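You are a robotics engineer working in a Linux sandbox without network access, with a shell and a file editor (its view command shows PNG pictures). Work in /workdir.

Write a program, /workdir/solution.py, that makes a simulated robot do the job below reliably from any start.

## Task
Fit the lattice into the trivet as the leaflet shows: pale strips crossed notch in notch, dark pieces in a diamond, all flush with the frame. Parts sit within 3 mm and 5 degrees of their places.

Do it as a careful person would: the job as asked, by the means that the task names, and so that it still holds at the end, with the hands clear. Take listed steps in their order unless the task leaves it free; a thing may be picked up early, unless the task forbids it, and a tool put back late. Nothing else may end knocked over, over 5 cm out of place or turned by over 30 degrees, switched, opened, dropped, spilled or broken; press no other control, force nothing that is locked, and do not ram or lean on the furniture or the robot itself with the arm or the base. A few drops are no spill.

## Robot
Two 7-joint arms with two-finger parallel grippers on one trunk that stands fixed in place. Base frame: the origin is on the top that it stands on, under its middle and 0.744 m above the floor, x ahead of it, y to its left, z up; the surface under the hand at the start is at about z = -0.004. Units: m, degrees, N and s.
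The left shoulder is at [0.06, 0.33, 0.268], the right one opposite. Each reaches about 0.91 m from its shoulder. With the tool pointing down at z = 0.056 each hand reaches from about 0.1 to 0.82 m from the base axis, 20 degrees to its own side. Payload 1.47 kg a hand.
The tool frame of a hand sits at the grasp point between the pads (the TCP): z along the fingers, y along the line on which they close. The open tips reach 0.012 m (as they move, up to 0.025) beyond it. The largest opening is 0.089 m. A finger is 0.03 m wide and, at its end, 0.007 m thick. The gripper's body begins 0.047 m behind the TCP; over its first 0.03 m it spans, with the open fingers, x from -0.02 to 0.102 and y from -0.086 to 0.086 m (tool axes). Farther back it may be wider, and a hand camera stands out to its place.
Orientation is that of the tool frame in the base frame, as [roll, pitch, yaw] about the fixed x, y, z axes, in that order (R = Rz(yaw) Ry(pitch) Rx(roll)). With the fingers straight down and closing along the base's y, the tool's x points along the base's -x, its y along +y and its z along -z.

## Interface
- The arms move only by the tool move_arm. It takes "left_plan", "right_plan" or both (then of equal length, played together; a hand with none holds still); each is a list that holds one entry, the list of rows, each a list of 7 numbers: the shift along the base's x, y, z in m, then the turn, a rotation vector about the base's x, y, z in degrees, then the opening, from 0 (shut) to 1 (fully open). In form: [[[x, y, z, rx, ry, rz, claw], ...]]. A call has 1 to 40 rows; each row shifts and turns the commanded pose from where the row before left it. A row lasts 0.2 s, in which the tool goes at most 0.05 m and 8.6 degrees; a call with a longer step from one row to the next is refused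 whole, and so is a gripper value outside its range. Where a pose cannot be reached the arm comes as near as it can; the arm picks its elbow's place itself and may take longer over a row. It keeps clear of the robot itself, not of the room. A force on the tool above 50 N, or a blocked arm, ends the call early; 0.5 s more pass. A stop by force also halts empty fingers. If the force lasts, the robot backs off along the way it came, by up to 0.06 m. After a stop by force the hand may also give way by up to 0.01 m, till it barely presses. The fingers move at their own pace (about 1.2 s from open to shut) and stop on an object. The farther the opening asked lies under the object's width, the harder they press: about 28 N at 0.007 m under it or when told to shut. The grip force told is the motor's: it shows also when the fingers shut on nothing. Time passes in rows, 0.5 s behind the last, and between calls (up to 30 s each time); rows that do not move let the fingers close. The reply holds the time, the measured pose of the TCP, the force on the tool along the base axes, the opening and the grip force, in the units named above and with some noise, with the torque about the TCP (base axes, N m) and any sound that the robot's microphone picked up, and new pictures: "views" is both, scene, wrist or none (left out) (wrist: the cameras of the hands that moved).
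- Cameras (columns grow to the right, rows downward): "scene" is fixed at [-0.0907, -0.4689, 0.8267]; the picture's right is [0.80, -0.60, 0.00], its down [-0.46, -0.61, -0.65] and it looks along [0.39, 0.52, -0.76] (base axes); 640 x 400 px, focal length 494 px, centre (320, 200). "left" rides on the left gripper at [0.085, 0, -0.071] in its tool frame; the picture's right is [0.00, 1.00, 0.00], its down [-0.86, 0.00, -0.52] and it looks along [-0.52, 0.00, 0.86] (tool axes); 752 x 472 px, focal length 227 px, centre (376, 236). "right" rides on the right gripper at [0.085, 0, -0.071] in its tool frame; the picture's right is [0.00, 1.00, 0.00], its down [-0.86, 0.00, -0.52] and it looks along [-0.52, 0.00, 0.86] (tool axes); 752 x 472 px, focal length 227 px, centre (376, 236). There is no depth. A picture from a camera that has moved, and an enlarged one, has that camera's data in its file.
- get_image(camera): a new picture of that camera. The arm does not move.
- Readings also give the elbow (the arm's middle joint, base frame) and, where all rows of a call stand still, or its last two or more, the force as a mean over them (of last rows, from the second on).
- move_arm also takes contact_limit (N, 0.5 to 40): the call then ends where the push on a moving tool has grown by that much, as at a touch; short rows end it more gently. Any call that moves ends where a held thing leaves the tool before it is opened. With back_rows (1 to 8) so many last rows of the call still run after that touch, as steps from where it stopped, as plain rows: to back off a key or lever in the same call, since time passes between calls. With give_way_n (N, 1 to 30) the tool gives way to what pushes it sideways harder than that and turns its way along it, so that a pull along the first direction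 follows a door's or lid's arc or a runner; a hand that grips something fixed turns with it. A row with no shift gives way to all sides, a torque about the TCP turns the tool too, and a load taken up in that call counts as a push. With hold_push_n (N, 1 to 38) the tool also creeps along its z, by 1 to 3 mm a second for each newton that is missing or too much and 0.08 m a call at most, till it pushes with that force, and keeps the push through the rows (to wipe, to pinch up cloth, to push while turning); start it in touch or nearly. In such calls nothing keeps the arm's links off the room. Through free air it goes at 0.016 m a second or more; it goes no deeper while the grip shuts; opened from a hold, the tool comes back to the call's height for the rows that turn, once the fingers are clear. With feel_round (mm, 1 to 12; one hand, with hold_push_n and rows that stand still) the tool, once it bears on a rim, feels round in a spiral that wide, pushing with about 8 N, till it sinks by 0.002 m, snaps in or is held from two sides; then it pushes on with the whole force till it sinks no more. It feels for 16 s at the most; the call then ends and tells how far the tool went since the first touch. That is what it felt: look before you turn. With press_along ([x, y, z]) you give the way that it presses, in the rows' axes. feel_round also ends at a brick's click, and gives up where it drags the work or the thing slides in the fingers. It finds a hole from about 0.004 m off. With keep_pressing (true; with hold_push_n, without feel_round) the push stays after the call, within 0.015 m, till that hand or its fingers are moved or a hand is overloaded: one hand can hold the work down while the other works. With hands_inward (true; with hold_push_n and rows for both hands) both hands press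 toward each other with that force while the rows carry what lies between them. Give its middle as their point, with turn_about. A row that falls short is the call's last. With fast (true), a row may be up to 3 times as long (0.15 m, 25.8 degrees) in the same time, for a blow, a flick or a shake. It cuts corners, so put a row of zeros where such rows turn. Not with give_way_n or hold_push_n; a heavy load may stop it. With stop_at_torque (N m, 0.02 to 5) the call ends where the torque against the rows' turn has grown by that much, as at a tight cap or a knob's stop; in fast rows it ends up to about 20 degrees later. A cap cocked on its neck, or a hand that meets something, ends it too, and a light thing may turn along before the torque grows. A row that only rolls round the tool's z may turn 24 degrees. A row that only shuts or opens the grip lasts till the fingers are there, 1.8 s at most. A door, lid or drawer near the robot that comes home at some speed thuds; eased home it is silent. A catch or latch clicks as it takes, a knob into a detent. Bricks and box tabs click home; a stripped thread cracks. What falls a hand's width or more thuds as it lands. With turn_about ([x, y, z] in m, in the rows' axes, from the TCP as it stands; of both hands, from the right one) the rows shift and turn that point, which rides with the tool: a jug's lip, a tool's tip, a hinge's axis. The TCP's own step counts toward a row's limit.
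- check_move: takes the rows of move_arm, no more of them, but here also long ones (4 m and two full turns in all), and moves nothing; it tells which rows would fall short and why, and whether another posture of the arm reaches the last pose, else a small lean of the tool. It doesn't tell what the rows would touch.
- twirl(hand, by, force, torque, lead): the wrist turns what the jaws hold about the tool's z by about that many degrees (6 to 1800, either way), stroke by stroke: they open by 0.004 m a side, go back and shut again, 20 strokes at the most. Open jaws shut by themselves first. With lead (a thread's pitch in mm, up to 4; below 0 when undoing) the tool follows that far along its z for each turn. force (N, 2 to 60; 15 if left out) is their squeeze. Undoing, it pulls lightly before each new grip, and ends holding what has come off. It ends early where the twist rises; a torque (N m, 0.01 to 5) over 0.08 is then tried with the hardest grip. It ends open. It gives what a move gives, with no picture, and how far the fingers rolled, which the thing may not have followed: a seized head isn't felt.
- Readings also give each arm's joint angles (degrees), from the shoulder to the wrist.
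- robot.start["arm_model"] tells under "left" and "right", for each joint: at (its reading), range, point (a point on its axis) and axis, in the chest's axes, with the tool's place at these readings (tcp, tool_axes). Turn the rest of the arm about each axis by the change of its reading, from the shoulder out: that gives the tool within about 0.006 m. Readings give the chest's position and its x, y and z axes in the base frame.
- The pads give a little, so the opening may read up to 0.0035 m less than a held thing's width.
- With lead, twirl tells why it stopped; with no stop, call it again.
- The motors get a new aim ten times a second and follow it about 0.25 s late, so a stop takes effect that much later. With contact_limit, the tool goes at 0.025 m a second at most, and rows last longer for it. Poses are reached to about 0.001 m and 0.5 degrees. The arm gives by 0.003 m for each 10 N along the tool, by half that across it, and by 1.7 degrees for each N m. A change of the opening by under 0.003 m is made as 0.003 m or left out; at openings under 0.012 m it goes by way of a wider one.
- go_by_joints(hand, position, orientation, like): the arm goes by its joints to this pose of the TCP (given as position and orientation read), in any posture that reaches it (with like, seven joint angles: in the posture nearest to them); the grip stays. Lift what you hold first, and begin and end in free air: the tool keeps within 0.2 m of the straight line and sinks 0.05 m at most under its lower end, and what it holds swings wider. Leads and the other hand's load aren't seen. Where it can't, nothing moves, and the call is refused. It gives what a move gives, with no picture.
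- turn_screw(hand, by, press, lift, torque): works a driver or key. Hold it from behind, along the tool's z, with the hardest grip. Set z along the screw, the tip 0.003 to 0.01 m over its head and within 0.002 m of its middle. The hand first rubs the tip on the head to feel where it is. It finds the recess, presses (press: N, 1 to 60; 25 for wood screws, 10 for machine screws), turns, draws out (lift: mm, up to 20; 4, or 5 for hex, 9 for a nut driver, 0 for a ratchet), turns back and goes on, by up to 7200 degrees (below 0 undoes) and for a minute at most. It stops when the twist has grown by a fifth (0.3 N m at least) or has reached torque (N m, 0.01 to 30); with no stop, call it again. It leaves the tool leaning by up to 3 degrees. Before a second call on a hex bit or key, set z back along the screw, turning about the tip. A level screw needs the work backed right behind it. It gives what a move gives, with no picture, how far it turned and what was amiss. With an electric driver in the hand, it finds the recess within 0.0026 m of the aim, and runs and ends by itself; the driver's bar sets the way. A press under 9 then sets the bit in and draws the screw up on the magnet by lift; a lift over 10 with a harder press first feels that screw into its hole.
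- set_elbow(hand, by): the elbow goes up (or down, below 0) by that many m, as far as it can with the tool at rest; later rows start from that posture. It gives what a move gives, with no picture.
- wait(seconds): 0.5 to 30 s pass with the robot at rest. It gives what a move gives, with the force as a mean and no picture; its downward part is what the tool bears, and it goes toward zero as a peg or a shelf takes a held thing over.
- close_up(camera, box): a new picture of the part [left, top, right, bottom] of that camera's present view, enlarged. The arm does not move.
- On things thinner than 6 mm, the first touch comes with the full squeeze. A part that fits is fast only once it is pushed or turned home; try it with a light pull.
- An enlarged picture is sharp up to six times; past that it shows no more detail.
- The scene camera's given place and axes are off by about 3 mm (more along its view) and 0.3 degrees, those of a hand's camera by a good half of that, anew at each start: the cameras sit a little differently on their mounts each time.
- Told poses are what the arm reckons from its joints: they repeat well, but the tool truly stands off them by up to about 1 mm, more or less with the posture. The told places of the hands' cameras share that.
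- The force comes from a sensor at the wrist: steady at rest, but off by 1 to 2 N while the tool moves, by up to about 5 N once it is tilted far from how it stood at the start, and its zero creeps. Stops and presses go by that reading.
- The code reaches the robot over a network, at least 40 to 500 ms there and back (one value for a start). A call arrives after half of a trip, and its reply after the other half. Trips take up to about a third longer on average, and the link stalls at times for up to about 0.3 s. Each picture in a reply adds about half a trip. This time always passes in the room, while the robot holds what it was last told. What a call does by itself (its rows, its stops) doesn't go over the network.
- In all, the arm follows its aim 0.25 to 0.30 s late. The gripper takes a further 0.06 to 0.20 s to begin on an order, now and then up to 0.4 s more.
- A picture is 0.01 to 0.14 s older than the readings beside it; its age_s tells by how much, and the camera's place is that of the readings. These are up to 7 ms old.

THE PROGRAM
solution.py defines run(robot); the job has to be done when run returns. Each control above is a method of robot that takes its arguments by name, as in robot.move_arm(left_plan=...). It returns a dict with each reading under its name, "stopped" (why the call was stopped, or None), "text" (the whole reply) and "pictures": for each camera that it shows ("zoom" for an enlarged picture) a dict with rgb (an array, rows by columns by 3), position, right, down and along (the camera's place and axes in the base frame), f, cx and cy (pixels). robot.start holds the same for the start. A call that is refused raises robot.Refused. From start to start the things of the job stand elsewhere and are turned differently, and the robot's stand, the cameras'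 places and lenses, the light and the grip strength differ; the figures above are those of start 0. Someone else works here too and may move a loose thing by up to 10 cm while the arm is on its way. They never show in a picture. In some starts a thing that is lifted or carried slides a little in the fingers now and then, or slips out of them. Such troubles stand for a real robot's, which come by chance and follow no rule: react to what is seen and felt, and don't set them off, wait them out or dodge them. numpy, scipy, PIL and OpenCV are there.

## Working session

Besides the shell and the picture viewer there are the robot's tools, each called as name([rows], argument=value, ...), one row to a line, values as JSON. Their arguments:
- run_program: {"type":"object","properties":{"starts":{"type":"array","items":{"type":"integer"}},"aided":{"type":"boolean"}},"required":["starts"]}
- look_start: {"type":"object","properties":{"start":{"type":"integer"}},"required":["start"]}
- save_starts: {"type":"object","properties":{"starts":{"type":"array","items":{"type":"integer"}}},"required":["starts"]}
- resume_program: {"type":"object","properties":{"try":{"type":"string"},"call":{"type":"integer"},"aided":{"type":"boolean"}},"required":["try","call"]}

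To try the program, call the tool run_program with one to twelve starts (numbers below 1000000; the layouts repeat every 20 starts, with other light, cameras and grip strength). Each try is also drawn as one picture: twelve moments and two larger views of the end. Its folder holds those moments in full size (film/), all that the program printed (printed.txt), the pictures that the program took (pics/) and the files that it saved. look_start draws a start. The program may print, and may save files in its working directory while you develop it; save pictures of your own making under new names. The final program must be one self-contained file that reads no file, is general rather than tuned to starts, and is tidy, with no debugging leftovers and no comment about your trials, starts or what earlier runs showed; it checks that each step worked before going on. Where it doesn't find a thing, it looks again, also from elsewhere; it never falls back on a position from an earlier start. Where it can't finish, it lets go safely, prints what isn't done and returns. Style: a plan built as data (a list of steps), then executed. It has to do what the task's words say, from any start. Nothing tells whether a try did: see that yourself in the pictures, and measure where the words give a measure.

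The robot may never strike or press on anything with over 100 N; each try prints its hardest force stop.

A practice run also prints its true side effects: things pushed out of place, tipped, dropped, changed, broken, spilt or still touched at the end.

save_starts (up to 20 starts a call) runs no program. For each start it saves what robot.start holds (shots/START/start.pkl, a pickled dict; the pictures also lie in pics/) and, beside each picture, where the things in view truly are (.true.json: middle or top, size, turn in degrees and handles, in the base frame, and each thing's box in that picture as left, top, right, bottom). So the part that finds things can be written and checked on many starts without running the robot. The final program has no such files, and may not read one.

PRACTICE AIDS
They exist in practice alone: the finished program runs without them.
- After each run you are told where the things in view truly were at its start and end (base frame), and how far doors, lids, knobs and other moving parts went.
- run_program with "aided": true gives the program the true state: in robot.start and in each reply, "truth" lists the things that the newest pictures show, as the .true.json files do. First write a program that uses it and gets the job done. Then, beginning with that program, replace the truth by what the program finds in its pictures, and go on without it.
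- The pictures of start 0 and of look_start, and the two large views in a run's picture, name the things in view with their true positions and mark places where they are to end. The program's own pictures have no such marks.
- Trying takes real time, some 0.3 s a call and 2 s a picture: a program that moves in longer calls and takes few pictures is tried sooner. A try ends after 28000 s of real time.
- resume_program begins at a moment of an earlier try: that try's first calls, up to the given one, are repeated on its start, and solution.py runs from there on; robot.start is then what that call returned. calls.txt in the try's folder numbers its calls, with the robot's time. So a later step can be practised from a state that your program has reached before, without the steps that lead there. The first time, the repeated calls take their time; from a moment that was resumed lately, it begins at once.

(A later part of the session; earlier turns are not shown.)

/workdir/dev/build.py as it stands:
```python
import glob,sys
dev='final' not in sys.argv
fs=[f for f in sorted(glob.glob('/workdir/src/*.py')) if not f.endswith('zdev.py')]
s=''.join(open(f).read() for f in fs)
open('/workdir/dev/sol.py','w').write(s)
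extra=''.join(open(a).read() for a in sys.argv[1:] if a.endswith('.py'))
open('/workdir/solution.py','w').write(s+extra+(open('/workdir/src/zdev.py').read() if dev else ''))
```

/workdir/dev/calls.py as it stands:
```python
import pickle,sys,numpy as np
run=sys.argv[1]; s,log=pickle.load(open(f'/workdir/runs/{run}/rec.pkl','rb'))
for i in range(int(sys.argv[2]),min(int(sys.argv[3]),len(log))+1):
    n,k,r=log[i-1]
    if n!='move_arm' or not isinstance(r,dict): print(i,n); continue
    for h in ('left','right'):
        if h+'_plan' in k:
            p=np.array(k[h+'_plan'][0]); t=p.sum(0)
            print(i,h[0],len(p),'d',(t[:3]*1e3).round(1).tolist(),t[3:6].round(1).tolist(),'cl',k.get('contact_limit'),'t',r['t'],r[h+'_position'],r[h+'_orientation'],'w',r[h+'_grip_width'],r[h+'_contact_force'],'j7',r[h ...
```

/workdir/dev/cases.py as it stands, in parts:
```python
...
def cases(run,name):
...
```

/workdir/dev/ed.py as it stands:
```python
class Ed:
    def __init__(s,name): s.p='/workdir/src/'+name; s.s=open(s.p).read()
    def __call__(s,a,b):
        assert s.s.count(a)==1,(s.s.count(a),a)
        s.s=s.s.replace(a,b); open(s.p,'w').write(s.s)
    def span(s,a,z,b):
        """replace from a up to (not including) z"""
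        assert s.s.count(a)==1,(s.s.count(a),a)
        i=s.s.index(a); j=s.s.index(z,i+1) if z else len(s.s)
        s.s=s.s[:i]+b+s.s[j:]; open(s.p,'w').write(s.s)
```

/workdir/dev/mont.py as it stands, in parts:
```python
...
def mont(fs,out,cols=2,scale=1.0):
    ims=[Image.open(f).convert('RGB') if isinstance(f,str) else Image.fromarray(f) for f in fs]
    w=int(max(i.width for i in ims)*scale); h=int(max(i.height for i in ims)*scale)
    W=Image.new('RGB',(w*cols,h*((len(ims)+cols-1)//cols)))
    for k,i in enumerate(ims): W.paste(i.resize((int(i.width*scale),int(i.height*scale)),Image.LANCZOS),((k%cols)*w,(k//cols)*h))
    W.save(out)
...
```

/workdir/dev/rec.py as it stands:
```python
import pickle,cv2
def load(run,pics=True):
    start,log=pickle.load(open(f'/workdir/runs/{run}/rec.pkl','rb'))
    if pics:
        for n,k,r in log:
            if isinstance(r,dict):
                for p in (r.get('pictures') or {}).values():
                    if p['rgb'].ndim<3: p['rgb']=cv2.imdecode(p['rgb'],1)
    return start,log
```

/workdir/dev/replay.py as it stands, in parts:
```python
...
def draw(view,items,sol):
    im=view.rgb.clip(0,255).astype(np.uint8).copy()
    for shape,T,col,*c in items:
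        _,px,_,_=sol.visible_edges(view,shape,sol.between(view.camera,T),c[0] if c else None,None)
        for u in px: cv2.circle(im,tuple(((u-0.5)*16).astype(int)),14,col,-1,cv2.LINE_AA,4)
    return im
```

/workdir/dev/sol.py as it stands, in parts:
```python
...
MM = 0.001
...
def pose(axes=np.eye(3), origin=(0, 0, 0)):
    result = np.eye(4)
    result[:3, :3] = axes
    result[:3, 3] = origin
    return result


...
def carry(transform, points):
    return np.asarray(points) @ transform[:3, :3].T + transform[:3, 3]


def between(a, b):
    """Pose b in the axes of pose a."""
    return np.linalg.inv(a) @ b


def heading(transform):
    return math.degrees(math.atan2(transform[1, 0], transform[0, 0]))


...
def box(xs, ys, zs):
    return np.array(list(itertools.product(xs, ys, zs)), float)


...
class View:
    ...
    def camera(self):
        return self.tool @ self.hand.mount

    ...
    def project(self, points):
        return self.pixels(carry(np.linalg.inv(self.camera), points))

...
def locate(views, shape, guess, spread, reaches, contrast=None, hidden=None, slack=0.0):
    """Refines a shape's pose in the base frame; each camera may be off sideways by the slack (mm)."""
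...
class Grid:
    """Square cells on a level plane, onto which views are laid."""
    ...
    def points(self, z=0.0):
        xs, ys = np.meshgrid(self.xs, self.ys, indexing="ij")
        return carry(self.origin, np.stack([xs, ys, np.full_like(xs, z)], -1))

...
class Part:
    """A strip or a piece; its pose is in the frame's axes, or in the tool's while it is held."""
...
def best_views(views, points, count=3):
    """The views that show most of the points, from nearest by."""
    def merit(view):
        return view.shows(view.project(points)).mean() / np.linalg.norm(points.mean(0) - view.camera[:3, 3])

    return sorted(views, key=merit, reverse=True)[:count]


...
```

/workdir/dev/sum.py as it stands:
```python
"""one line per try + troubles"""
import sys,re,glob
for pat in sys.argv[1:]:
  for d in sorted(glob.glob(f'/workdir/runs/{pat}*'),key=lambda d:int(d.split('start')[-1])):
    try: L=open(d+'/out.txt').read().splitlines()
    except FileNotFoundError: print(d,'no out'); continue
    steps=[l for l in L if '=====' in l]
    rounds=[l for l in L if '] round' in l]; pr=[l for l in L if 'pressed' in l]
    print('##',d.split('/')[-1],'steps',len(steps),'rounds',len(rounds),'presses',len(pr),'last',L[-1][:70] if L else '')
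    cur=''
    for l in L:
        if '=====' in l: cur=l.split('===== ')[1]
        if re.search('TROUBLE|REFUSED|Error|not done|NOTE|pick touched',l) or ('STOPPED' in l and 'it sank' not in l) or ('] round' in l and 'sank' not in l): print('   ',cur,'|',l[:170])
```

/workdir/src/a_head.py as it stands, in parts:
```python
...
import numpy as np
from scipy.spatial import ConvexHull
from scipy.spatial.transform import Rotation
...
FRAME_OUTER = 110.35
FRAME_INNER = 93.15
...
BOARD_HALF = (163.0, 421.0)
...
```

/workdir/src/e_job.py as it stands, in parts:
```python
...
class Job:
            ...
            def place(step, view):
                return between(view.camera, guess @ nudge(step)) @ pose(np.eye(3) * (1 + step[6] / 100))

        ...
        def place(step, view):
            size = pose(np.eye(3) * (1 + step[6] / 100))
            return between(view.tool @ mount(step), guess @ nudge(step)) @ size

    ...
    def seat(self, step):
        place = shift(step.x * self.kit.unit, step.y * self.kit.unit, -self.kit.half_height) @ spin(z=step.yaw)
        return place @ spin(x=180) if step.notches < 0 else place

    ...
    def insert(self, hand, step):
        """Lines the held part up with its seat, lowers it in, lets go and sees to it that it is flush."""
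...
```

run_program(starts=[27,39,34,22,26], aided=true)

```text
start 27: the program ran to its end; ended at 261 s after 166 calls; force stops 0; side effects: none; picture: runs/024_start27/film.png
truly, at the start (base frame, m): notched strip middle [0.37, 0.086, 0.019], turned -2.0 degrees; notched strip middle [0.374, 0.185, 0.019], turned -2.0 degrees; notched strip middle [0.371, 0.119, 0.019], turned -2.0 degrees; notched strip middle [0.376, 0.218, 0.019], turned -2.0 degrees; notched strip middle [0.373, 0.152, 0.019], turned -2.0 degrees; notched strip middle [0.377, 0.25, 0.019], turned -2.0 degrees; pointed piece middle [0.364, -0.235, 0.017], turned -130.0 degrees; pointed piece middle [0.31, -0.304, 0.019], turned -2.0 degrees; pointed piece middle [0.448, -0.319, 0.017], turned -17.0 degrees; pointed piece middle [0.476, -0.385, 0.017], turned 140.0 degrees; pointed piece middle [0.465, -0.235, 0.017], turned 137.0 degrees; pointed piece middle [0.281, -0.228, 0.017], turned 93.0 degrees; pointed piece middle [0.297, -0.428, 0.017], turned -5.0 degrees; pointed piece middle [0.364, -0.342, 0.017], turned -31.0 degrees; lattice frame middle [0.363, -0.082, 0.019], turned -92.0 degrees; blue jig board middle [0.363, -0.082, 0.007], turned -92.0 degrees
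truly, at the end (base frame, m): notched strip middle [0.411, -0.084, 0.022], turned -93.0 degrees; notched strip middle [0.374, 0.185, 0.019], turned -2.0 degrees; notched strip middle [0.406, 0.2, 0.027], turned 2.0 degrees; notched strip middle [0.376, 0.218, 0.019], turned -2.0 degrees; notched strip middle [0.358, -0.013, 0.037], turned -89.0 degrees; notched strip middle [0.343, -0.011, 0.037], turned -95.0 degrees; pointed piece middle [0.364, -0.235, 0.017], turned -130.0 degrees; pointed piece middle [0.31, -0.304, 0.019], turned -2.0 degrees; pointed piece middle [0.448, -0.319, 0.017], turned -17.0 degrees; pointed piece middle [0.476, -0.385, 0.017], turned 140.0 degrees; pointed piece middle [0.465, -0.235, 0.017], turned 137.0 degrees; pointed piece middle [0.281, -0.228, 0.017], turned 93.0 degrees; pointed piece middle [0.297, -0.428, 0.017], turned -5.0 degrees; pointed piece middle [0.364, -0.342, 0.017], turned -31.0 degrees; lattice frame middle [0.363, -0.082, 0.019], turned -93.0 degrees; blue jig board middle [0.363, -0.082, 0.007], turned -92.0 degrees

start 39: the program ran to its end; ended at 485 s after 268 calls; force stops 0; side effects: none; picture: runs/024_start39/film.png
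truly, at the start (base frame, m): notched strip middle [0.305, 0.093, 0.013], turned 1.0 degrees; notched strip middle [0.304, 0.189, 0.013], turned 1.0 degrees; notched strip middle [0.304, 0.125, 0.013], turned 1.0 degrees; notched strip middle [0.303, 0.221, 0.013], turned 1.0 degrees; notched strip middle [0.304, 0.157, 0.013], turned 1.0 degrees; notched strip middle [0.303, 0.253, 0.013], turned 1.0 degrees; pointed piece middle [0.342, -0.238, 0.011], turned 93.0 degrees; pointed piece middle [0.285, -0.261, 0.011], turned 90.0 degrees; pointed piece middle [0.432, -0.405, 0.011], turned 121.0 degrees; pointed piece middle [0.304, -0.429, 0.011], turned 46.0 degrees; pointed piece middle [0.443, -0.24, 0.011], turned -171.0 degrees; pointed piece middle [0.394, -0.24, 0.011], turned 90.0 degrees; pointed piece middle [0.431, -0.324, 0.011], turned -45.0 degrees; pointed piece middle [0.37, -0.43, 0.011], turned 106.0 degrees; lattice trivet leaflet middle [0.595, -0.068, 0.123], turned -89.0 degrees; lattice frame middle [0.307, -0.072, 0.013], turned -89.0 degrees
truly, at the end (base frame, m): notched strip middle [0.354, -0.071, 0.016], turned -89.0 degrees; notched strip middle [0.308, -0.119, 0.016], turned 1.0 degrees; notched strip middle [0.307, -0.072, 0.016], turned -89.0 degrees; notched strip middle [0.277, 0.237, 0.011], turned -73.0 degrees; notched strip middle [0.26, -0.072, 0.016], turned -89.0 degrees; notched strip middle [0.266, -0.083, 0.028], turned -26.0 degrees; pointed piece middle [0.342, -0.238, 0.011], turned 93.0 degrees; pointed piece middle [0.285, -0.261, 0.011], turned 90.0 degrees; pointed piece middle [0.295, -0.139, 0.022], turned -141.0 degrees; pointed piece middle [0.304, -0.429, 0.011], turned 46.0 degrees; pointed piece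 middle [0.443, -0.24, 0.011], turned -171.0 degrees; pointed piece middle [0.394, -0.24, 0.011], turned 90.0 degrees; pointed piece middle [0.279, -0.054, 0.035], turned -3.0 degrees; pointed piece middle [0.325, -0.061, 0.016], turned -85.0 degrees; lattice frame middle [0.307, -0.072, 0.013], turned -89.0 degrees; blue jig board middle [0.307, -0.072, 0.002], turned -89.0 degrees

start 34: the program crashed; ended at 685 s after 392 calls; force stops 0; side effects: lattice strip3 is still touched; picture: runs/024_start34/film.png
truly, at the start (base frame, m): notched strip middle [0.345, 0.247, 0.021], turned 0.0 degrees; notched strip middle [0.344, 0.349, 0.021], turned 0.0 degrees; notched strip middle [0.345, 0.281, 0.021], turned 0.0 degrees; notched strip middle [0.344, 0.383, 0.021], turned 0.0 degrees; notched strip middle [0.345, 0.315, 0.021], turned 0.0 degrees; notched strip middle [0.344, 0.417, 0.021], turned 0.0 degrees; pointed piece middle [0.346, -0.065, 0.019], turned 27.0 degrees; pointed piece middle [0.451, -0.081, 0.019], turned 18.0 degrees; pointed piece middle [0.341, -0.276, 0.019], turned -130.0 degrees; pointed piece middle [0.304, -0.244, 0.021], turned 0.0 degrees; pointed piece middle [0.403, -0.118, 0.021], turned 0.0 degrees; pointed piece middle [0.403, -0.16, 0.021], turned 0.0 degrees; pointed piece middle [0.438, -0.312, 0.019], turned 54.0 degrees; pointed piece middle [0.29, -0.281, 0.019], turned -60.0 degrees; lattice trivet leaflet middle [0.632, 0.066, 0.129], turned -89.0 degrees; lattice frame middle [0.346, 0.072, 0.021], turned -90.0 degrees
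truly, at the end (base frame, m): notched strip middle [0.397, 0.072, 0.024], turned -90.0 degrees; notched strip middle [0.344, 0.349, 0.021], turned 0.0 degrees; notched strip middle [0.326, 0.098, 0.029], turned -80.0 degrees; notched strip middle [0.344, 0.383, 0.021], turned 0.0 degrees; notched strip middle [0.44, 0.279, 0.082], turned -90.0 degrees; notched strip middle [0.344, 0.417, 0.021], turned 0.0 degrees; pointed piece middle [0.347, -0.065, 0.019], turned 27.0 degrees; pointed piece middle [0.451, -0.081, 0.019], turned 18.0 degrees; pointed piece middle [0.341, -0.276, 0.019], turned -130.0 degrees; pointed piece middle [0.304, -0.244, 0.021], turned 0.0 degrees; pointed piece middle [0.403, -0.118, 0.021], turned 0.0 degrees; pointed piece middle [0.403, -0.16, 0.021], turned 0.0 degrees; pointed piece middle [0.438, -0.312, 0.019], turned 54.0 degrees; pointed piece middle [0.29, -0.281, 0.019], turned -60.0 degrees; lattice frame middle [0.347, 0.072, 0.021], turned -90.0 degrees; blue jig board middle [0.346, 0.072, 0.009], turned -90.0 degrees
truly, parts that move: veneer press platen slides from 0 (shut) to 50 (open) mm: 0 at the start, 0 to 0 on the way, 0 at the end
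Traceback (most recent call last):
  File "solution.py", line 1273, in fit
    return self.attempt(step)
           ~~~~~~~~~~~~^^^^^^
  File "solution.py", line 1267, in attempt
    self.insert(hand, step)
    ~~~~~~~~~~~^^^^^^^^^^^^
  File "solution.py", line 1184, in insert
    raise Failed("the part does not go into its seat")
<run_path>.Failed: the part does not go into its seat

During handling of the above exception, another exception occurred:

Traceback (most recent call last):
  File "solution.py", line 1379, in run
    _run(rec)
    ~~~~^^^^^
  File "solution.py", line 1310, in run
    print('=====', step.name); job.fit(step)
                               ~~~~~~~^^^^^^
  File "solution.py", line 1276, in fit
    self.withdraw()
    ~~~~~~~~~~~~~^^
  File "solution.py", line 1239, in withdraw
    self.put_down(hand)
    ~~~~~~~~~~~~~^^^^^^
  File "solution.py", line 1225, in put_down
    self.travel(hand, shift(z=0.06) @ tool)
    ~~~~~~~~~~~^^^^^^^^^^^^^^^^^^^^^^^^^^^^
  File "solution.py", line 967, in travel
    hand.go(hand.frame @ stop)
    ~~~~~~~^^^^^^^^^^^^^^^^^^^
  File "solution.py", line 781, in go
    raise Failed(f"the {self.side} hand did not get where it should")
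<run_path>.Failed: the right hand did not get where it should

start 22: the program ran to its end; ended at 589 s after 316 calls; force stops 0; side effects: none; picture: runs/024_start22/film.png
truly, at the start (base frame, m): notched strip middle [0.39, 0.16, 0.017], turned 2.0 degrees; notched strip middle [0.344, 0.253, 0.018], turned 2.0 degrees; notched strip middle [0.27, 0.121, 0.016], turned 4.0 degrees; notched strip middle [0.343, 0.284, 0.018], turned 2.0 degrees; notched strip middle [0.345, 0.221, 0.018], turned 2.0 degrees; notched strip middle [0.342, 0.316, 0.018], turned 2.0 degrees; pointed piece middle [0.388, -0.135, 0.016], turned -179.0 degrees; pointed piece middle [0.452, -0.203, 0.016], turned -12.0 degrees; pointed piece middle [0.494, -0.323, 0.016], turned 162.0 degrees; pointed piece middle [0.347, -0.345, 0.016], turned 171.0 degrees; pointed piece middle [0.368, -0.199, 0.016], turned -81.0 degrees; pointed piece middle [0.487, 0.002, 0.016], turned -79.0 degrees; pointed piece middle [0.412, -0.36, 0.016], turned 119.0 degrees; pointed piece middle [0.489, -0.253, 0.016], turned 179.0 degrees; lattice frame middle [0.353, -0.003, 0.018], turned -88.0 degrees; blue jig board middle [0.353, -0.003, 0.007], turned -88.0 degrees
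truly, at the end (base frame, m): notched strip middle [0.4, -0.002, 0.02], turned -88.0 degrees; notched strip middle [0.356, -0.05, 0.02], turned 2.0 degrees; notched strip middle [0.308, -0.005, 0.02], turned -88.0 degrees; notched strip middle [0.354, -0.004, 0.02], turned 2.0 degrees; notched strip middle [0.354, -0.004, 0.02], turned -88.0 degrees; notched strip middle [0.352, 0.043, 0.02], turned 2.0 degrees; pointed piece middle [0.336, 0.011, 0.025], turned 177.0 degrees; pointed piece middle [0.325, -0.022, 0.025], turned 99.0 degrees; pointed piece middle [0.383, -0.275, 0.009], turned -100.0 degrees; pointed piece middle [0.355, -0.049, 0.032], turned -121.0 degrees; pointed piece middle [0.368, -0.199, 0.016], turned -81.0 degrees; pointed piece middle [0.487, 0.002, 0.016], turned -79.0 degrees; pointed piece middle [0.38, -0.004, 0.032], turned -162.0 degrees; pointed piece middle [0.489, -0.253, 0.016], turned 179.0 degrees; lattice frame middle [0.354, -0.004, 0.018], turned -88.0 degrees; blue jig board middle [0.353, -0.003, 0.007], turned -88.0 degrees

start 26: the program crashed; ended at 729 s after 371 calls; force stops 0; side effects: none; picture: runs/024_start26/film.png
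truly, at the start (base frame, m): notched strip middle [0.399, 0.171, 0.02], turned -5.0 degrees; notched strip middle [0.408, 0.267, 0.02], turned -5.0 degrees; notched strip middle [0.402, 0.203, 0.02], turned -5.0 degrees; notched strip middle [0.411, 0.3, 0.02], turned -5.0 degrees; notched strip middle [0.405, 0.235, 0.02], turned -5.0 degrees; notched strip middle [0.414, 0.332, 0.02], turned -5.0 degrees; pointed piece middle [0.384, -0.157, 0.018], turned -147.0 degrees; pointed piece middle [0.3, -0.146, 0.018], turned 176.0 degrees; pointed piece middle [0.314, -0.329, 0.018], turned -175.0 degrees; pointed piece middle [0.314, -0.292, 0.02], turned -5.0 degrees; pointed piece middle [0.492, -0.145, 0.018], turned 168.0 degrees; pointed piece middle [0.375, -0.212, 0.018], turned -165.0 degrees; pointed piece middle [0.452, -0.265, 0.018], turned 113.0 degrees; pointed piece middle [0.317, -0.374, 0.018], turned 65.0 degrees; lattice frame middle [0.384, 0.004, 0.02], turned -95.0 degrees; blue jig board middle [0.384, 0.004, 0.008], turned -95.0 degrees
truly, at the end (base frame, m): notched strip middle [0.432, 0.0, 0.023], turned -95.0 degrees; notched strip middle [0.395, 0.084, 0.035], turned -7.0 degrees; notched strip middle [0.385, 0.004, 0.023], turned -95.0 degrees; notched strip middle [0.381, -0.043, 0.023], turned -5.0 degrees; notched strip middle [0.337, 0.009, 0.023], turned -95.0 degrees; notched strip middle [0.385, 0.005, 0.023], turned -5.0 degrees; pointed piece middle [0.384, -0.157, 0.018], turned -147.0 degrees; pointed piece middle [0.3, -0.146, 0.018], turned 176.0 degrees; pointed piece middle [0.314, -0.329, 0.018], turned -175.0 degrees; pointed piece middle [0.314, -0.292, 0.02], turned -5.0 degrees; pointed piece middle [0.492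, -0.145, 0.018], turned 168.0 degrees; pointed piece middle [0.375, -0.212, 0.018], turned -165.0 degrees; pointed piece middle [0.452, -0.265, 0.018], turned 113.0 degrees; pointed piece middle [0.317, -0.374, 0.018], turned 65.0 degrees
Traceback (most recent call last):
  File "solution.py", line 1379, in run
    _run(rec)
    ~~~~^^^^^
  File "solution.py", line 1310, in run
    print('=====', step.name); job.fit(step)
                               ~~~~~~~^^^^^^
  File "solution.py", line 1278, in fit
    raise Failed("gave up")
<run_path>.Failed: gave up
```

```bash
cd /workdir; cp /tmp/x_drop.py dev/; python3 dev/sum.py 024 | sed 's/; the commanded pose is now the measured one//; s/rounds 0//' | cut -c1-150 | grep -v "missing part"; python3 dev/calls.py 024_start34 388 392; cat > /tmp/t3.py <<'E'
import sys; sys.path.insert(0,'/workdir/dev')
from cases import *
ims=[]
for run in ('024_start27','024_start39','024_start22'):
    cs=list(cases(run,'parts_astray')); print(run,[c[0] for c in cs])
    ims+=[cs[-1][1][2][i].rgb.clip(0,255).astype('u1') for i in (0,2)]+[cs[2][1][2][3].rgb.clip(0,255).astype('u1')]
mont(ims,'/tmp/m.png',3,0.75)
s,log=load('024_start39',False); print(log[-1][2]['truth'][0])
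print(load('024_start34',False)[1][-1][2]['text'].split('right_elbow')[1][:300])
E
python3 /tmp/t3.py
```

```text
## 024_start22 steps 6  presses 0 last [303] held [-0.    0.31  0.49 -0.   -0.    0.23] 0.89 0.67 47
## 024_start26 steps 7  presses 0 last 
    upper strip 1 | [128] STOPPED stopped in row 9 (left hand): the held thing left the tool
    upper strip 1 | [128] TROUBLE the part slipped out of the fingers
    upper strip 1 | [163] STOPPED stopped in row 1 (left hand): the held thing left the tool
    upper strip 1 | [163] TROUBLE the part slipped out of the fingers
    upper strip 3 | [237] TROUBLE no part for it is in sight
    upper strip 3 | [263] TROUBLE no part for it is in sight
    upper strip 3 | [290] TROUBLE no part for it is in sight
    upper strip 3 | [317] TROUBLE no part for it is in sight
    upper strip 3 | [344] TROUBLE no part for it is in sight
388 r 9 d [-0.0, 0.0, -17.0] [0.0, 0.0, -0.0] cl 10 t 678.1 [0.3471, 0.0735, 0.0585] [179.8, 0.1, 90.4] w 0.0061 [-0.1, -0.5, 0.1] j7 -17.8 stopped in row 6 (right hand): the force on the tool changed by as muc 
389 r 3 d [-0.0, -0.6, 23.1] [0.0, 0.0, 0.0] cl None t 679.4 [0.347, 0.0729, 0.0818] [179.8, 0.1, 90.4] w 0.0061 [0.0, -0.3, -0.1] j7 -20.0  
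390 r 6 d [-0.0, 0.0, 40.0] [0.0, 0.0, 0.0] cl None t 681.3 [0.3466, 0.0724, 0.1218] [179.8, 0.1, 90.5] w 0.0061 [-0.1, -0.4, -0.7] j7 -23.7  
391 r 12 d [135.2, 301.1, -22.9] [-0.0, 0.1, 0.0] cl None t 684.0 [0.4398, 0.2797, 0.1038] [179.9, 0.3, 90.3] w 0.0061 [0.0, -0.3, -0.5] j7 -26.6  
392 r 3 d [42.2, 93.7, -5.0] [0.2, 0.1, 0.1] cl None t 685.2 [0.44, 0.2802, 0.1053] [179.9, 0.1, 90.3] w 0.0061 [0.0, -0.3, -0.5] j7 -26.8  
024_start27 [83, 103, 135, 155]
024_start39 [151, 171, 203, 226, 248, 268]
024_start22 [199, 220, 254, 274, 296, 316]
{'name': 'notched strip', 'centre': [0.354, -0.071, 0.016], 'size': [0.191, 0.006, 0.019], 'yaw': -89.0, 'tilt': 0, 'foot_top_z': [0.006, 0.025]}
: [0.218, -0.0811, 0.3061]
right hand out of reach, approached as far as the arm can: row 1 (row 1: the arm is stretched; short by 0.034 m and 0.0 degrees)
right joints allow a turn about the tool's z of: [200.0, -150.0]
chest position: [-0.0001, 0.0001, 0.2678]
chest axes: [[1.0, 0.0, 0.0], [0.0, 1Traceback (most recent call last):
  File "/workdir/dev/sum.py", line 12, in <module>
    if '=====' in l: cur=l.split('===== ')[1]
                         ~~~~~~~~~~~~~~~~~^^^
IndexError: list index out of range
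```

View /tmp/m.png

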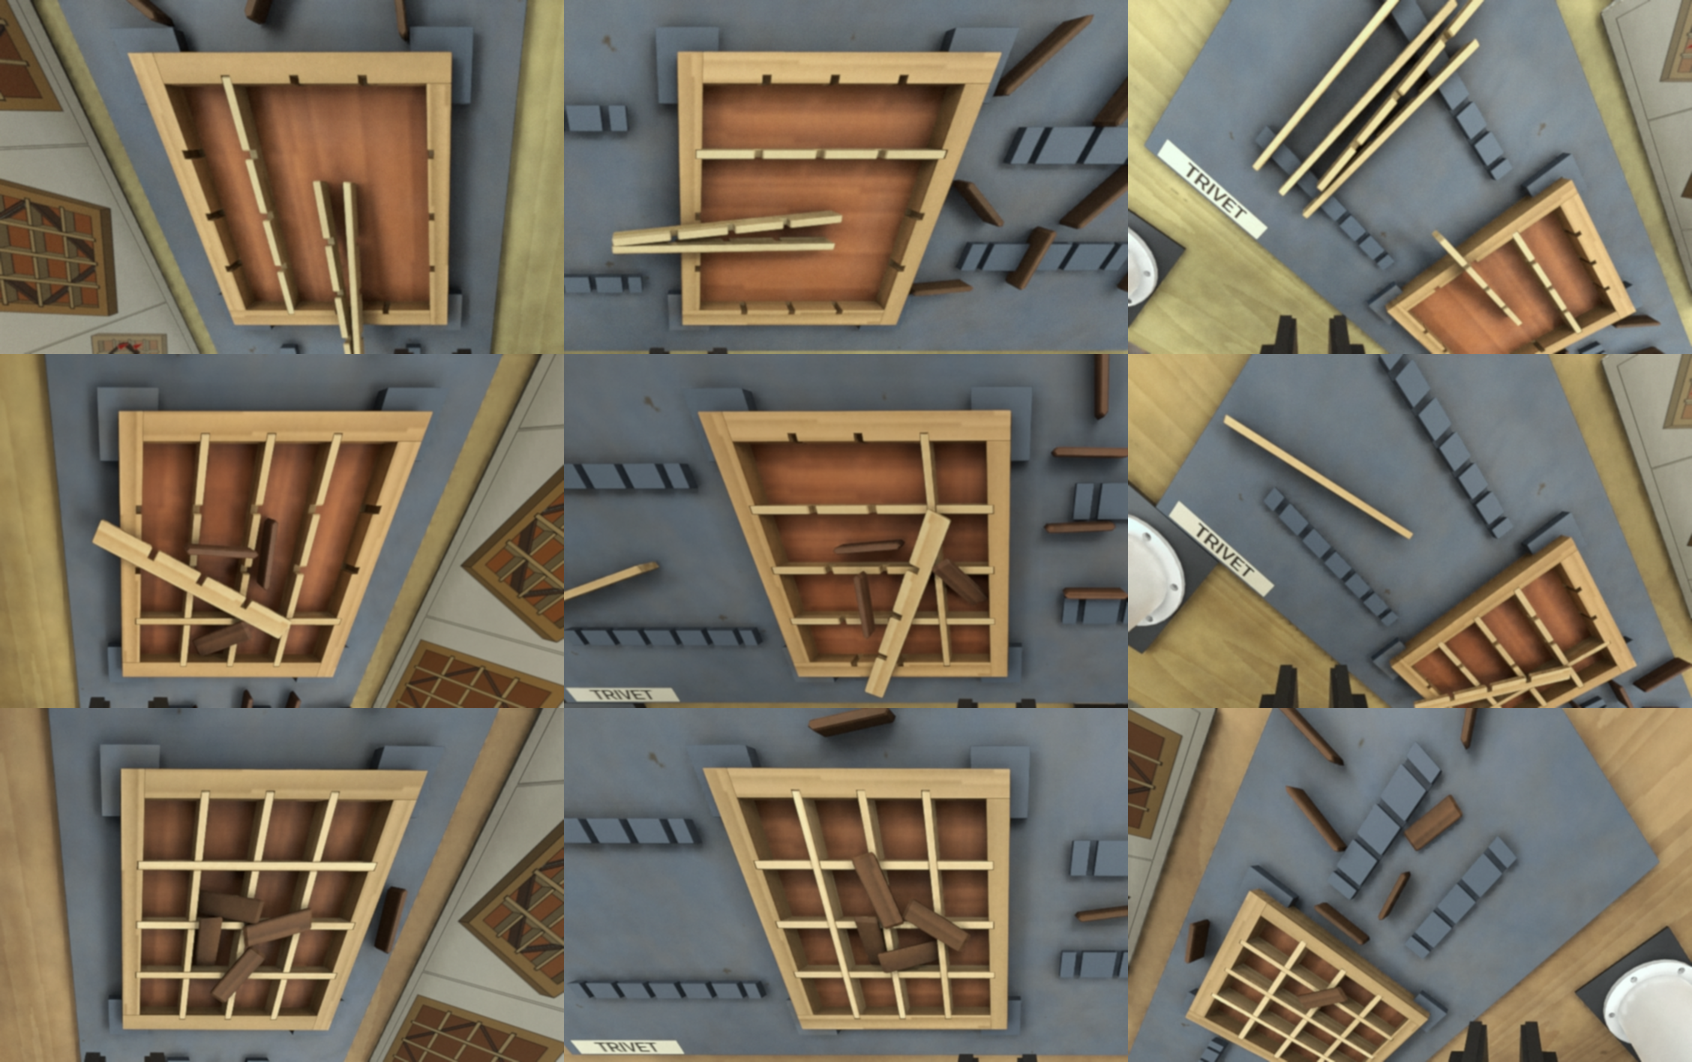

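```bash
cd /workdir && sed -i "s/if '=====' in l: cur/if '] =====' in l: cur/; s/if '=====' in l\]/if '] =====' in l]/; s/,'rounds',len(rounds)//; s/l\[:170\]/l.split('; the commanded')[0][:130]/" dev/sum.py && python3 dev/sum.py 024_start34 | head -8; cat > src/c_xstray.py <<'E'


# ---------------------------------------------------------------- parts that have fallen

SURFACES = ("table", "board", "frame", "floor", "strip", "piece")


def square(half, *heights):
    return box((-half, half), (-half, half), heights)


def expected_surfaces(kit, frame, view, known):
    """For each pixel, the index of the surface that it would show if only the known parts were there."""
    def covers(points):
        mask = np.zeros(view.free.shape, np.uint8)
        corners = (view.project(carry(frame, points)).clip(-2e4, 2e4) - 0.5) * 8
        return cv2.fillConvexPoly(mask, cv2.convexHull(corners.astype(np.int32)), 1, shift=3) > 0

    board = Grid(np.eye(4), np.array(BOARD_HALF) * kit.unit, 0.002).points(kit.board).reshape(-1, 3)
    board = board[carry(between(view.camera, frame), board)[:, 2] > 0.02]
    floor = covers(square(FRAME_INNER * kit.unit, 0)) & covers(square(FRAME_INNER * kit.unit, -2 * kit.half_height))
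    layers = [("board", covers(board)), ("frame", covers(square(FRAME_OUTER * kit.unit, 0, kit.board))), ("floor", floor)]
    for tops, kind in itertools.product((False, True), ("strip", "piece")):
        for lump in (carry(p.place, lump) for p in known if p.kind == kind for lump in kit.solid[kind].lumps):
            layers.append((kind, covers(lump[lump[:, 2] > lump[:, 2].mean()] if tops else lump)))
    surfaces = np.zeros(view.free.shape, np.uint8)
    for name, mask in layers:
        surfaces[mask] = SURFACES.index(name)
    return surfaces


def colour_bins(rgb):
    red, green, blue = np.log(rgb + 8).transpose(2, 0, 1)
    bins = np.array([(green - 2.6) * 13, (red - green + 0.4) * 32, (green - blue + 0.4) * 28])
    return np.ravel_multi_index(bins.astype(int), (40,) * 3, mode="clip")


def signs_of(kit, frame, views, known, kind):
    """For each pixel of each view, the log odds that it shows such a part rather than what is expected there."""
    surfaces = [expected_surfaces(kit, frame, view, known) for view in views]
    colours = [colour_bins(view.rgb) for view in views]
    counts = np.zeros((len(SURFACES), 40 ** 3))
    for view, surface, colour in zip(views, surfaces, colours):
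        inner = (cv2.morphologyEx(surface, cv2.MORPH_GRADIENT, np.ones((5, 5))) == 0) & (view.free > 0)
        np.add.at(counts, (surface[inner], colour[inner]), 1)
    shares = gaussian_filter(counts.reshape(-1, 40, 40, 40), (0, 1.5, 1, 1)).reshape(counts.shape)
    likely = np.log(shares / (shares.sum(1, keepdims=True) + 1) + 2e-5).astype(np.float32)
    odds = []
    for view, surface, colour in zip(views, surfaces, colours):
        near = [cv2.dilate((surface == index).astype(np.uint8), np.ones((7, 7))) for index in range(len(SURFACES))]
        expected = np.where(near, likely[:, colour], -np.inf).max(0)
        odds.append((likely[SURFACES.index(kind), colour] - expected).clip(-2, 2) * view.free)
    return odds
E
sed -i 's/^from scipy.spatial import ConvexHull/from scipy.ndimage import gaussian_filter\nfrom scipy.spatial import ConvexHull/' src/a_head.py; python3 dev/build.py; cat > dev/stray_cases.py <<'E'
from cases import *
def stray_cases(run):
    """(call, kit, frame, views, survey views, known parts, true strays)"""
    sv=list(cases(run,'parts_on_board')); s,log=load(run,False); prev=[]
    for call,(job,hand,views) in cases(run,'parts_astray'):
        known=job.parts+[sol.Part(s.kind,job.seat(s)) for s in job.done]
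        tr={}
        for n,k,r in log[call-8:call]:
            for o in r.get('truth') or []:
                kind=o['name'].split()[-1]
                if kind not in('strip','piece'): continue
                c=sol.carry(np.linalg.inv(hand.frame),o['centre'])
                if not any(p.kind==kind and np.linalg.norm(p.place[:3,3]-c)<0.004 for p in known): tr[tuple(o['centre'])]=(kind,(c*1e3).round(),round((o['yaw']-sol.heading(hand.frame))%180),o['tilt'])
        yield call,job.kit,hand.frame,views,known,list(tr.values())
E
cat > /tmp/t4.py <<'E'
import sys,time; sys.path.insert(0,'/workdir/dev')
from stray_cases import *
ims=[]
for run,picks in (('024_start27',{1:'strip'}),('024_start39',{1:'strip',5:'piece'}),('024_start22',{1:'piece',5:'piece',0:'piece'})):
    for i,(call,kit,frame,views,known,tr) in enumerate(stray_cases(run)):
        print(run,i,tr)
        if i in picks:
            t=time.time(); o=sol.signs_of(kit,frame,views,known,picks[i]); print(time.time()-t)
            ims+=[views[1].rgb.clip(0,255).astype('u1')[:,130:620],np.dstack([(o[1]*63+128)]*3).astype('u1')[:,130:620]]
mont(ims,'/tmp/m.png',4,0.85)
E
python3 /tmp/t4.py
```

```text
## 024_start34 steps 2 presses 0 last 
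    lower strip 2 | [84] STOPPED stopped in row 14 (left hand): the held thing left the tool
    lower strip 2 | [84] TROUBLE the part slipped out of the fingers
    lower strip 2 | [110] NOTE missing part
    lower strip 2 | [130] NOTE blocked
    lower strip 2 | [140] NOTE blocked
    lower strip 2 | [150] NOTE blocked
    lower strip 2 | [160] NOTE blocked
024_start27 0 []
024_start27 1 [('strip', array([-7., 70.,  6.]), 94, 9)]
0.21634483337402344
024_start27 2 [('strip', array([ 31., 284.,  -4.]), 5, 0), ('strip', array([-7., 70.,  6.]), 94, 9)]
024_start27 3 [('strip', array([ 31., 284.,  -4.]), 5, 0), ('strip', array([-7., 70.,  6.]), 94, 9), ('strip', array([-23.,  71.,   6.]), 88, 171)]
024_start39 0 []
024_start39 1 [('strip', array([-40., -11.,   4.]), 153, 90)]
0.25182390213012695
024_start39 2 [('strip', array([-40., -11.,   4.]), 153, 90)]
024_start39 3 [('strip', array([-40., -11.,   3.]), 153, 90), ('piece', array([-27.,  18.,  10.]), 176, 0)]
024_start39 4 [('strip', array([-40., -11.,   3.]), 153, 90), ('piece', array([-12., -67.,  -3.]), 38, 74), ('piece', array([-27.,  18.,  10.]), 176, 0)]
024_start39 5 [('strip', array([-40., -11.,   3.]), 153, 90), ('piece', array([-12., -67.,  -3.]), 38, 74), ('piece', array([-27.,  18.,  10.]), 176, 0), ('piece', array([19., 10., -9.]), 94, 0)]
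0.19710540771484375
024_start22 0 []
0.2040412425994873
024_start22 1 [('piece', array([ -0., -45.,   3.]), 59, 90)]
0.20795083045959473
024_start22 2 [('piece', array([ -0., -45.,   3.]), 59, 90)]
024_start22 3 [('piece', array([-15.,  14.,  -4.]), 171, 93), ('piece', array([ -0., -45.,   3.]), 59, 90)]
024_start22 4 [('piece', array([-16.,  14.,  -5.]), 172, 93), ('piece', array([-7., -2.,  7.]), 120, 71), ('piece', array([ -0., -45.,   3.]), 59, 90)]
024_start22 5 [('piece', array([-17.,  15.,  -5.]), 175, 92), ('piece', array([-29., -18.,  -4.]), 97, 87), ('piece', array([ -0., -46.,   3.]), 57, 90), ('piece', array([27., -2.,  3.]), 16, 90)]
0.22316360473632812
```

View /tmp/m.png

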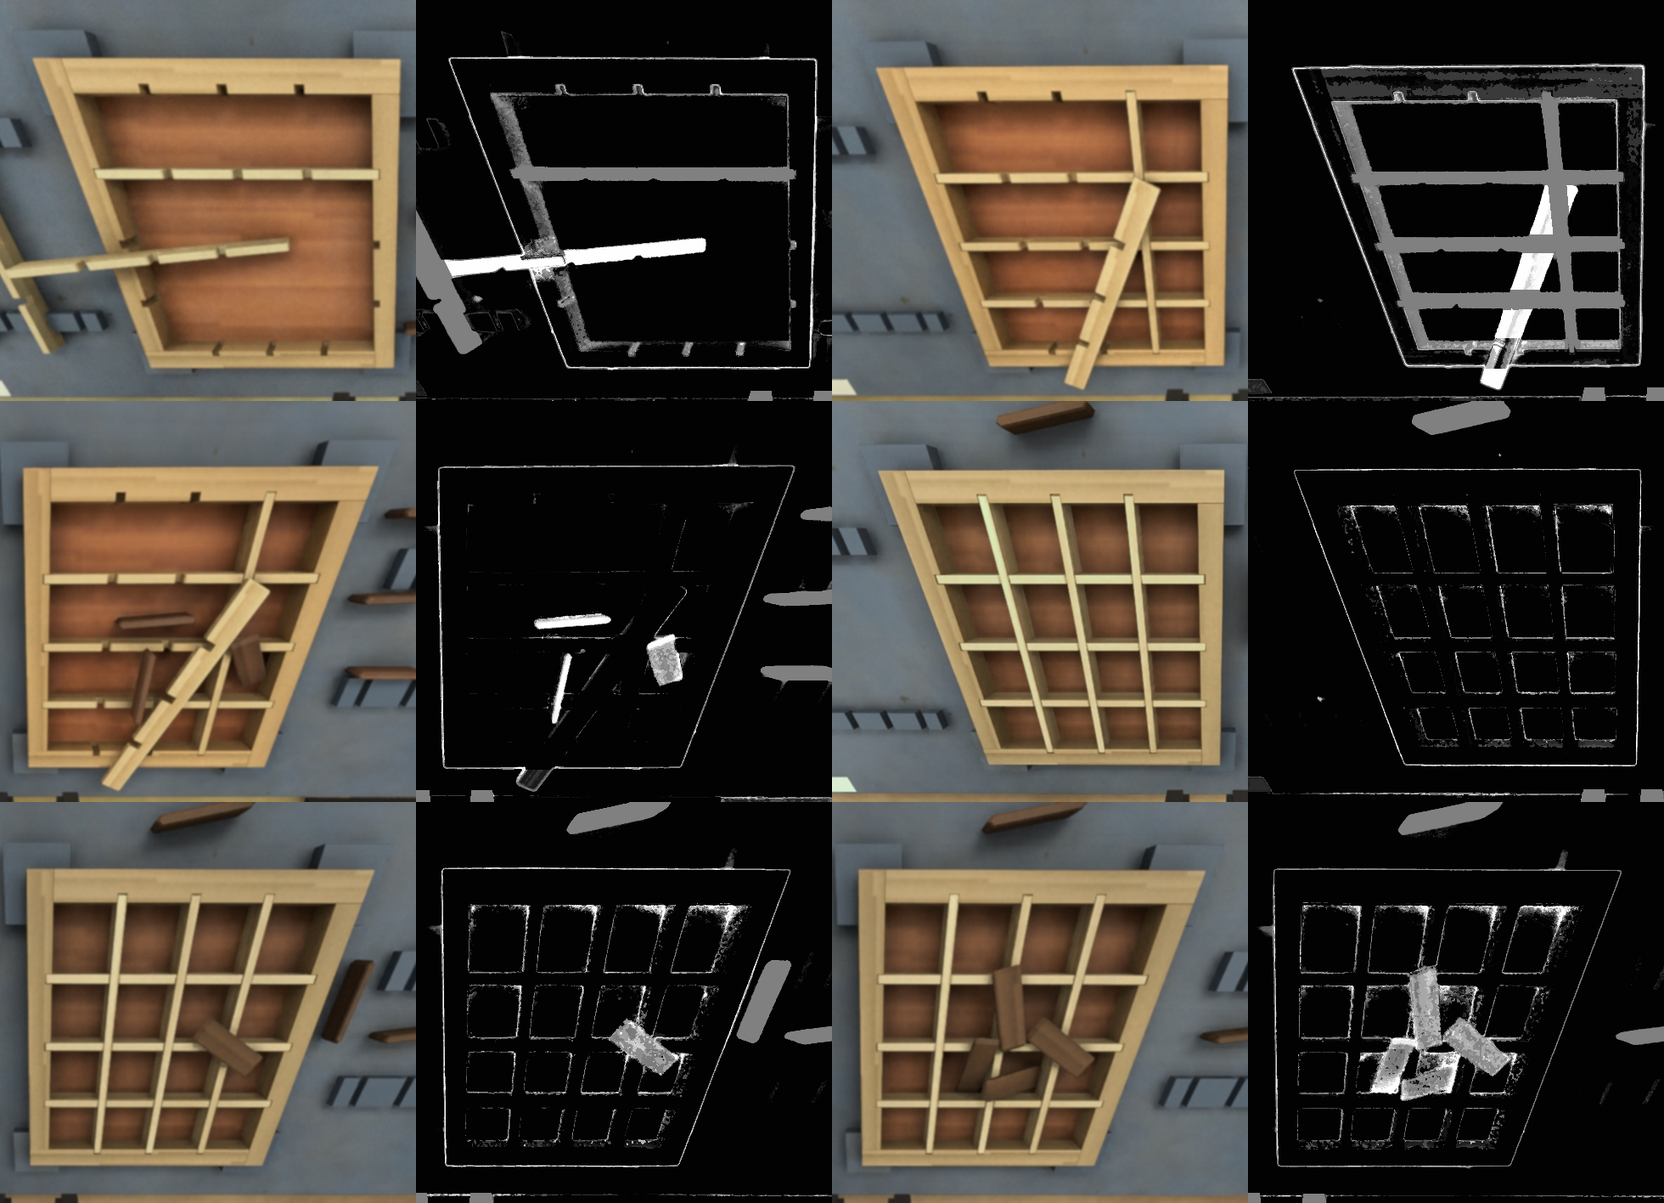

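```bash
cd /workdir && python3 - <<'E'
import sys; sys.path.insert(0,'dev')
from ed import Ed
e=Ed('c_xstray.py')
e('''        odds.append((likely[SURFACES.index(kind), colour] - expected).clip(-2, 2) * view.free)
    return odds
''','''        odds[view] = cv2.medianBlur((likely[SURFACES.index(kind), colour] - expected).clip(-1, 1), 5) * view.free
    return odds


def odds_at(view, odds, points):
    pixels = view.project(points).astype(np.float32) - 0.5
    return cv2.remap(odds, pixels, None, cv2.INTER_LINEAR, borderMode=cv2.BORDER_CONSTANT)


def bar_axes(bars):
    """The axes of bars that are given as x, y, z, roll, pitch and yaw."""
    return Rotation.from_euler("xyz", bars[..., 3:], degrees=True).as_matrix()


def bar_scores(frame, odds, half, bars):
    """For each bar, the odds summed over its silhouette (in cm squared), as a mean of the views."""
    along = np.linspace(-0.95, 0.95, 14)
    samples = np.vstack([box(along, (-1, 1), (-0.7, 0, 0.7)), box(along, (0,), (-1, 1))])
    axes = frame[:3, :3] @ bar_axes(bars)
    middles = carry(frame, bars[:, :3])
    points = middles[:, None] + samples * half @ axes.transpose(0, 2, 1)
    total = 0
    for view in odds:
        sight = np.einsum("nij,ni->nj", axes, view.camera[:3, 3] - middles)
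        facing = (sight @ np.trunc(samples).T / np.linalg.norm(sight, axis=1, keepdims=True)).clip(0)
        total += (odds_at(view, odds[view], points) * facing).sum(1)
    return total * 4e4 * half[0] * half[1] / len(along) / len(odds)


def fallen_part(kit, frame, views, known, kind):
    """The likeliest pose of a part of that kind besides the known ones, however it lies."""
    odds = signs_of(kit, frame, views, known, kind)
    grid = Grid(np.eye(4), (0.22, 0.48), 0.004)
    cells = np.vstack([grid.points(z) for z in np.arange(kit.board - 0.006, 0.02, 0.0045)])
    votes = sum(odds_at(view, odds[view], carry(frame, cells)) for view in views)
    seeds = cells.reshape(-1, 3)[np.argsort(-votes, axis=None)[:100]]
    odds = {view: odds[view] for view in best_views(views, carry(frame, seeds), 5)}
    half = np.array([kit.half_length[kind], kit.half_thick, kit.half_height])
    chance = np.random.default_rng(0)
    a, b = chance.choice(seeds, (2, 1500))
    yaws = np.degrees(np.arctan2(b[:, 1] - a[:, 1], b[:, 0] - a[:, 0]))
    bars = np.column_stack([(a + b) / 2, chance.uniform(0, 180, len(a)), chance.normal(0, 0.5 / half[0], len(a)), yaws])
    scatter = np.array([*[MM] * 3, 4, 0.06 / half[0], 0.06 / half[0]])
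    for size in np.geomspace(4, 0.3, 12):
        best = bars[np.argsort(-bar_scores(frame, odds, half, bars))[:40]]
        bars = np.vstack([best, best.repeat(15, 0) + chance.normal(0, size * scatter, (600, 6))])
    part = Part(kind, pose(bar_axes(best[0]), best[0, :3]))
    part.support = bar_scores(frame, odds, half, best[:1])[0] / (4e4 * half[0] * half[1])
    return part
''')
e("    odds = []\n","    odds = {}\n")
E
python3 dev/build.py; cat > dev/t_stray.py <<'E'
import sys,time; sys.path.insert(0,'/workdir/dev')
from stray_cases import *
np.set_printoptions(precision=0,suppress=True)
ims=[]
def show(T): return '%s %d %d p%d'%(T[:3,3]*1e3,sol.heading(T)%180,np.degrees(np.arccos(abs(T[2,2]))),np.degrees(np.arcsin(T[2,0])))
for run in sys.argv[1:]:
    found=[]; old=[]
    for i,(call,kit,frame,views,known,tr) in enumerate(stray_cases(run)):
        new=[t for t in tr if not any(np.linalg.norm(t[1]-o[1])<5 for o in old)]; old=tr
        print(run,i,new)
        for kind in ('strip','piece'):
            t=time.time(); p=sol.fallen_part(kit,frame,views,known+found,kind)
            T,fit=sol.locate(views,kit.solid[kind],frame@p.place,[2,2,2,8,3,3],(3,2,1.5,1),None,None,0.5); T=sol.between(frame,T)
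            print('    ',kind,'%.2f'%p.support,show(p.place),'| %.2f'%fit.support,show(T),'%.1fs'%(time.time()-t))
            if new and new[0][0]==kind:
                found.append(p); v=views[1]; im=draw(v,[(kit.solid[kind],frame@p.place,(255,0,0),1),(kit.solid[kind],frame@T,(0,255,0),1)],sol)
                c=v.project(sol.carry(frame,p.place[:3,3])); s=400 if kind=='strip' else 160
                ims.append(cv2.resize(cv2.getRectSubPix(im,(s,s),tuple(c)),(400,400)))
mont(ims,'/tmp/m.png',4,0.9)
E
python3 dev/t_stray.py 024_start27 024_start39 024_start22
```

```text
024_start27 0 []
     strip 0.09 [200.  87.  23.] 110 52 p1 | 0.38 [201.  87.  23.] 114 55 p-1 0.4s
     piece 0.21 [218.  13.   8.] 127 46 p10 | 0.53 [218.  13.   7.] 122 40 p7 0.4s
024_start27 1 [('strip', array([-7., 70.,  6.]), 94, 9)]
     strip 1.42 [-8. 68.  5.] 93 12 p-8 | 0.68 [-7. 69.  6.] 93 9 p-9 0.5s
     piece 0.20 [222.  10.   6.] 84 54 p-22 | 0.50 [221.   8.   6.] 88 50 p-21 0.5s
024_start27 2 [('strip', array([ 31., 284.,  -4.]), 5, 0)]
     strip 0.01 [222. 128.  -1.] 76 49 p-7 | 0.43 [222. 126.  -1.] 75 50 p-8 0.5s
     piece 0.16 [213. 160.   8.] 75 44 p-13 | 0.61 [211. 160.   8.] 77 43 p-15 0.5s
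024_start27 3 [('strip', array([-23.,  71.,   6.]), 88, 171)]
     strip 1.44 [-24.  68.   5.] 87 12 p9 | 0.58 [-23.  68.   4.] 87 9 p9 0.5s
     piece 0.21 [217.  13.   9.] 126 47 p-9 | 0.46 [216.  13.   9.] 125 43 p-9 0.5s
024_start39 0 []
     strip 0.13 [ 177. -216.   15.] 75 66 p3 | 0.15 [ 177. -216.   15.] 75 67 p3 0.5s
     piece 0.10 [224. 138.  22.] 179 45 p-41 | 0.54 [223. 136.  21.] 178 48 p-38 0.5s
024_start39 1 [('strip', array([-40., -11.,   4.]), 153, 90)]
     strip 1.74 [-45.  -9.   2.] 152 70 p0 | 0.47 [-45.  -9.   5.] 153 80 p0 0.5s
     piece 0.14 [213.   8.  17.] 85 59 p-22 | 0.53 [213.   9.  17.] 88 56 p-20 0.5s
024_start39 2 []
     strip 0.02 [226.  92.  -2.] 85 41 p1 | 0.59 [227.  92.  -1.] 86 44 p0 0.5s
     piece 0.05 [213. 155.  16.] 172 61 p45 | 0.43 [214. 155.  17.] 171 59 p44 0.5s
024_start39 3 [('piece', array([-27.,  18.,  10.]), 176, 0)]
     strip 0.07 [127. 442.  -2.] 176 23 p-11 | 0.01 [127. 443.  -2.] 176 22 p-10 0.5s
     piece 0.15 [212.  18.  18.] 113 44 p2 | 0.52 [212.  17.  18.] 110 45 p0 0.4s
024_start39 4 [('piece', array([-12., -67.,  -3.]), 38, 74)]
     strip 0.15 [168. 396. -11.] 124 56 p5 | 0.07 [168. 396. -11.] 126 56 p4 0.5s
     piece 1.84 [-10. -66.  -2.] 38 63 p-27 | 0.61 [-12. -67.  -3.] 38 74 p-25 0.5s
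024_start39 5 [('piece', array([19., 10., -9.]), 94, 0)]
     strip 0.09 [152. 460. -18.] 124 43 p4 | 0.05 [152. 459. -19.] 123 43 p2 0.5s
     piece 0.87 [18.  9. -4.] 94 2 p-1 | 0.71 [18. 10. -8.] 94 0 p0 0.5s
024_start22 0 []
     strip 0.11 [ 206. -142.  -20.] 92 34 p4 | 0.35 [ 205. -142.  -20.] 91 33 p2 0.4s
     piece 0.06 [ 220. -133.  -14.] 120 78 p-55 | 0.71 [ 220. -134.  -14.] 121 81 p-56 0.4s
024_start22 1 [('piece', array([ -0., -45.,   3.]), 59, 90)]
     strip 0.13 [222.  60.  -5.] 69 57 p-5 | 0.43 [222.  61.  -4.] 69 51 p-5 0.4s
     piece 1.32 [  1. -46.  -3.] 59 42 p-15 | 0.43 [  0. -45.  -0.] 58 57 p-13 0.4s
024_start22 2 []
     strip 0.74 [  -0. -106.  -11.] 0 8 p0 | 0.50 [   1. -108.  -10.] 0 6 p0 0.4s
     piece 0.58 [ -9. -38.  -8.] 59 14 p0 | 0.44 [ -8. -40.  -6.] 59 10 p-1 0.4s
024_start22 3 [('piece', array([-15.,  14.,  -4.]), 171, 93)]
     strip 0.12 [221.  66.  -1.] 74 54 p12 | 0.64 [219.  66.   1.] 74 53 p12 0.4s
     piece 1.83 [-14.  13.  -2.] 171 70 p26 | 0.56 [-15.  14.  -3.] 170 78 p23 0.4s
024_start22 4 [('piece', array([-7., -2.,  7.]), 120, 71)]
     strip 0.11 [220.  49.  -6.] 50 37 p-11 | 0.39 [220.  52.  -4.] 48 26 p-13 0.4s
     piece 1.37 [-4. -9.  7.] 117 71 p6 | 0.46 [-4. -9.  8.] 120 71 p5 0.4s
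024_start22 5 [('piece', array([-29., -18.,  -4.]), 97, 87), ('piece', array([27., -2.,  3.]), 16, 90)]
     strip 0.13 [219.  47.  -6.] 50 39 p-11 | 0.41 [218.  50.  -3.] 50 26 p-11 0.4s
     piece 2.28 [26. -2.  2.] 18 71 p0 | 0.59 [27. -2.  3.] 17 83 p0 0.4s
```

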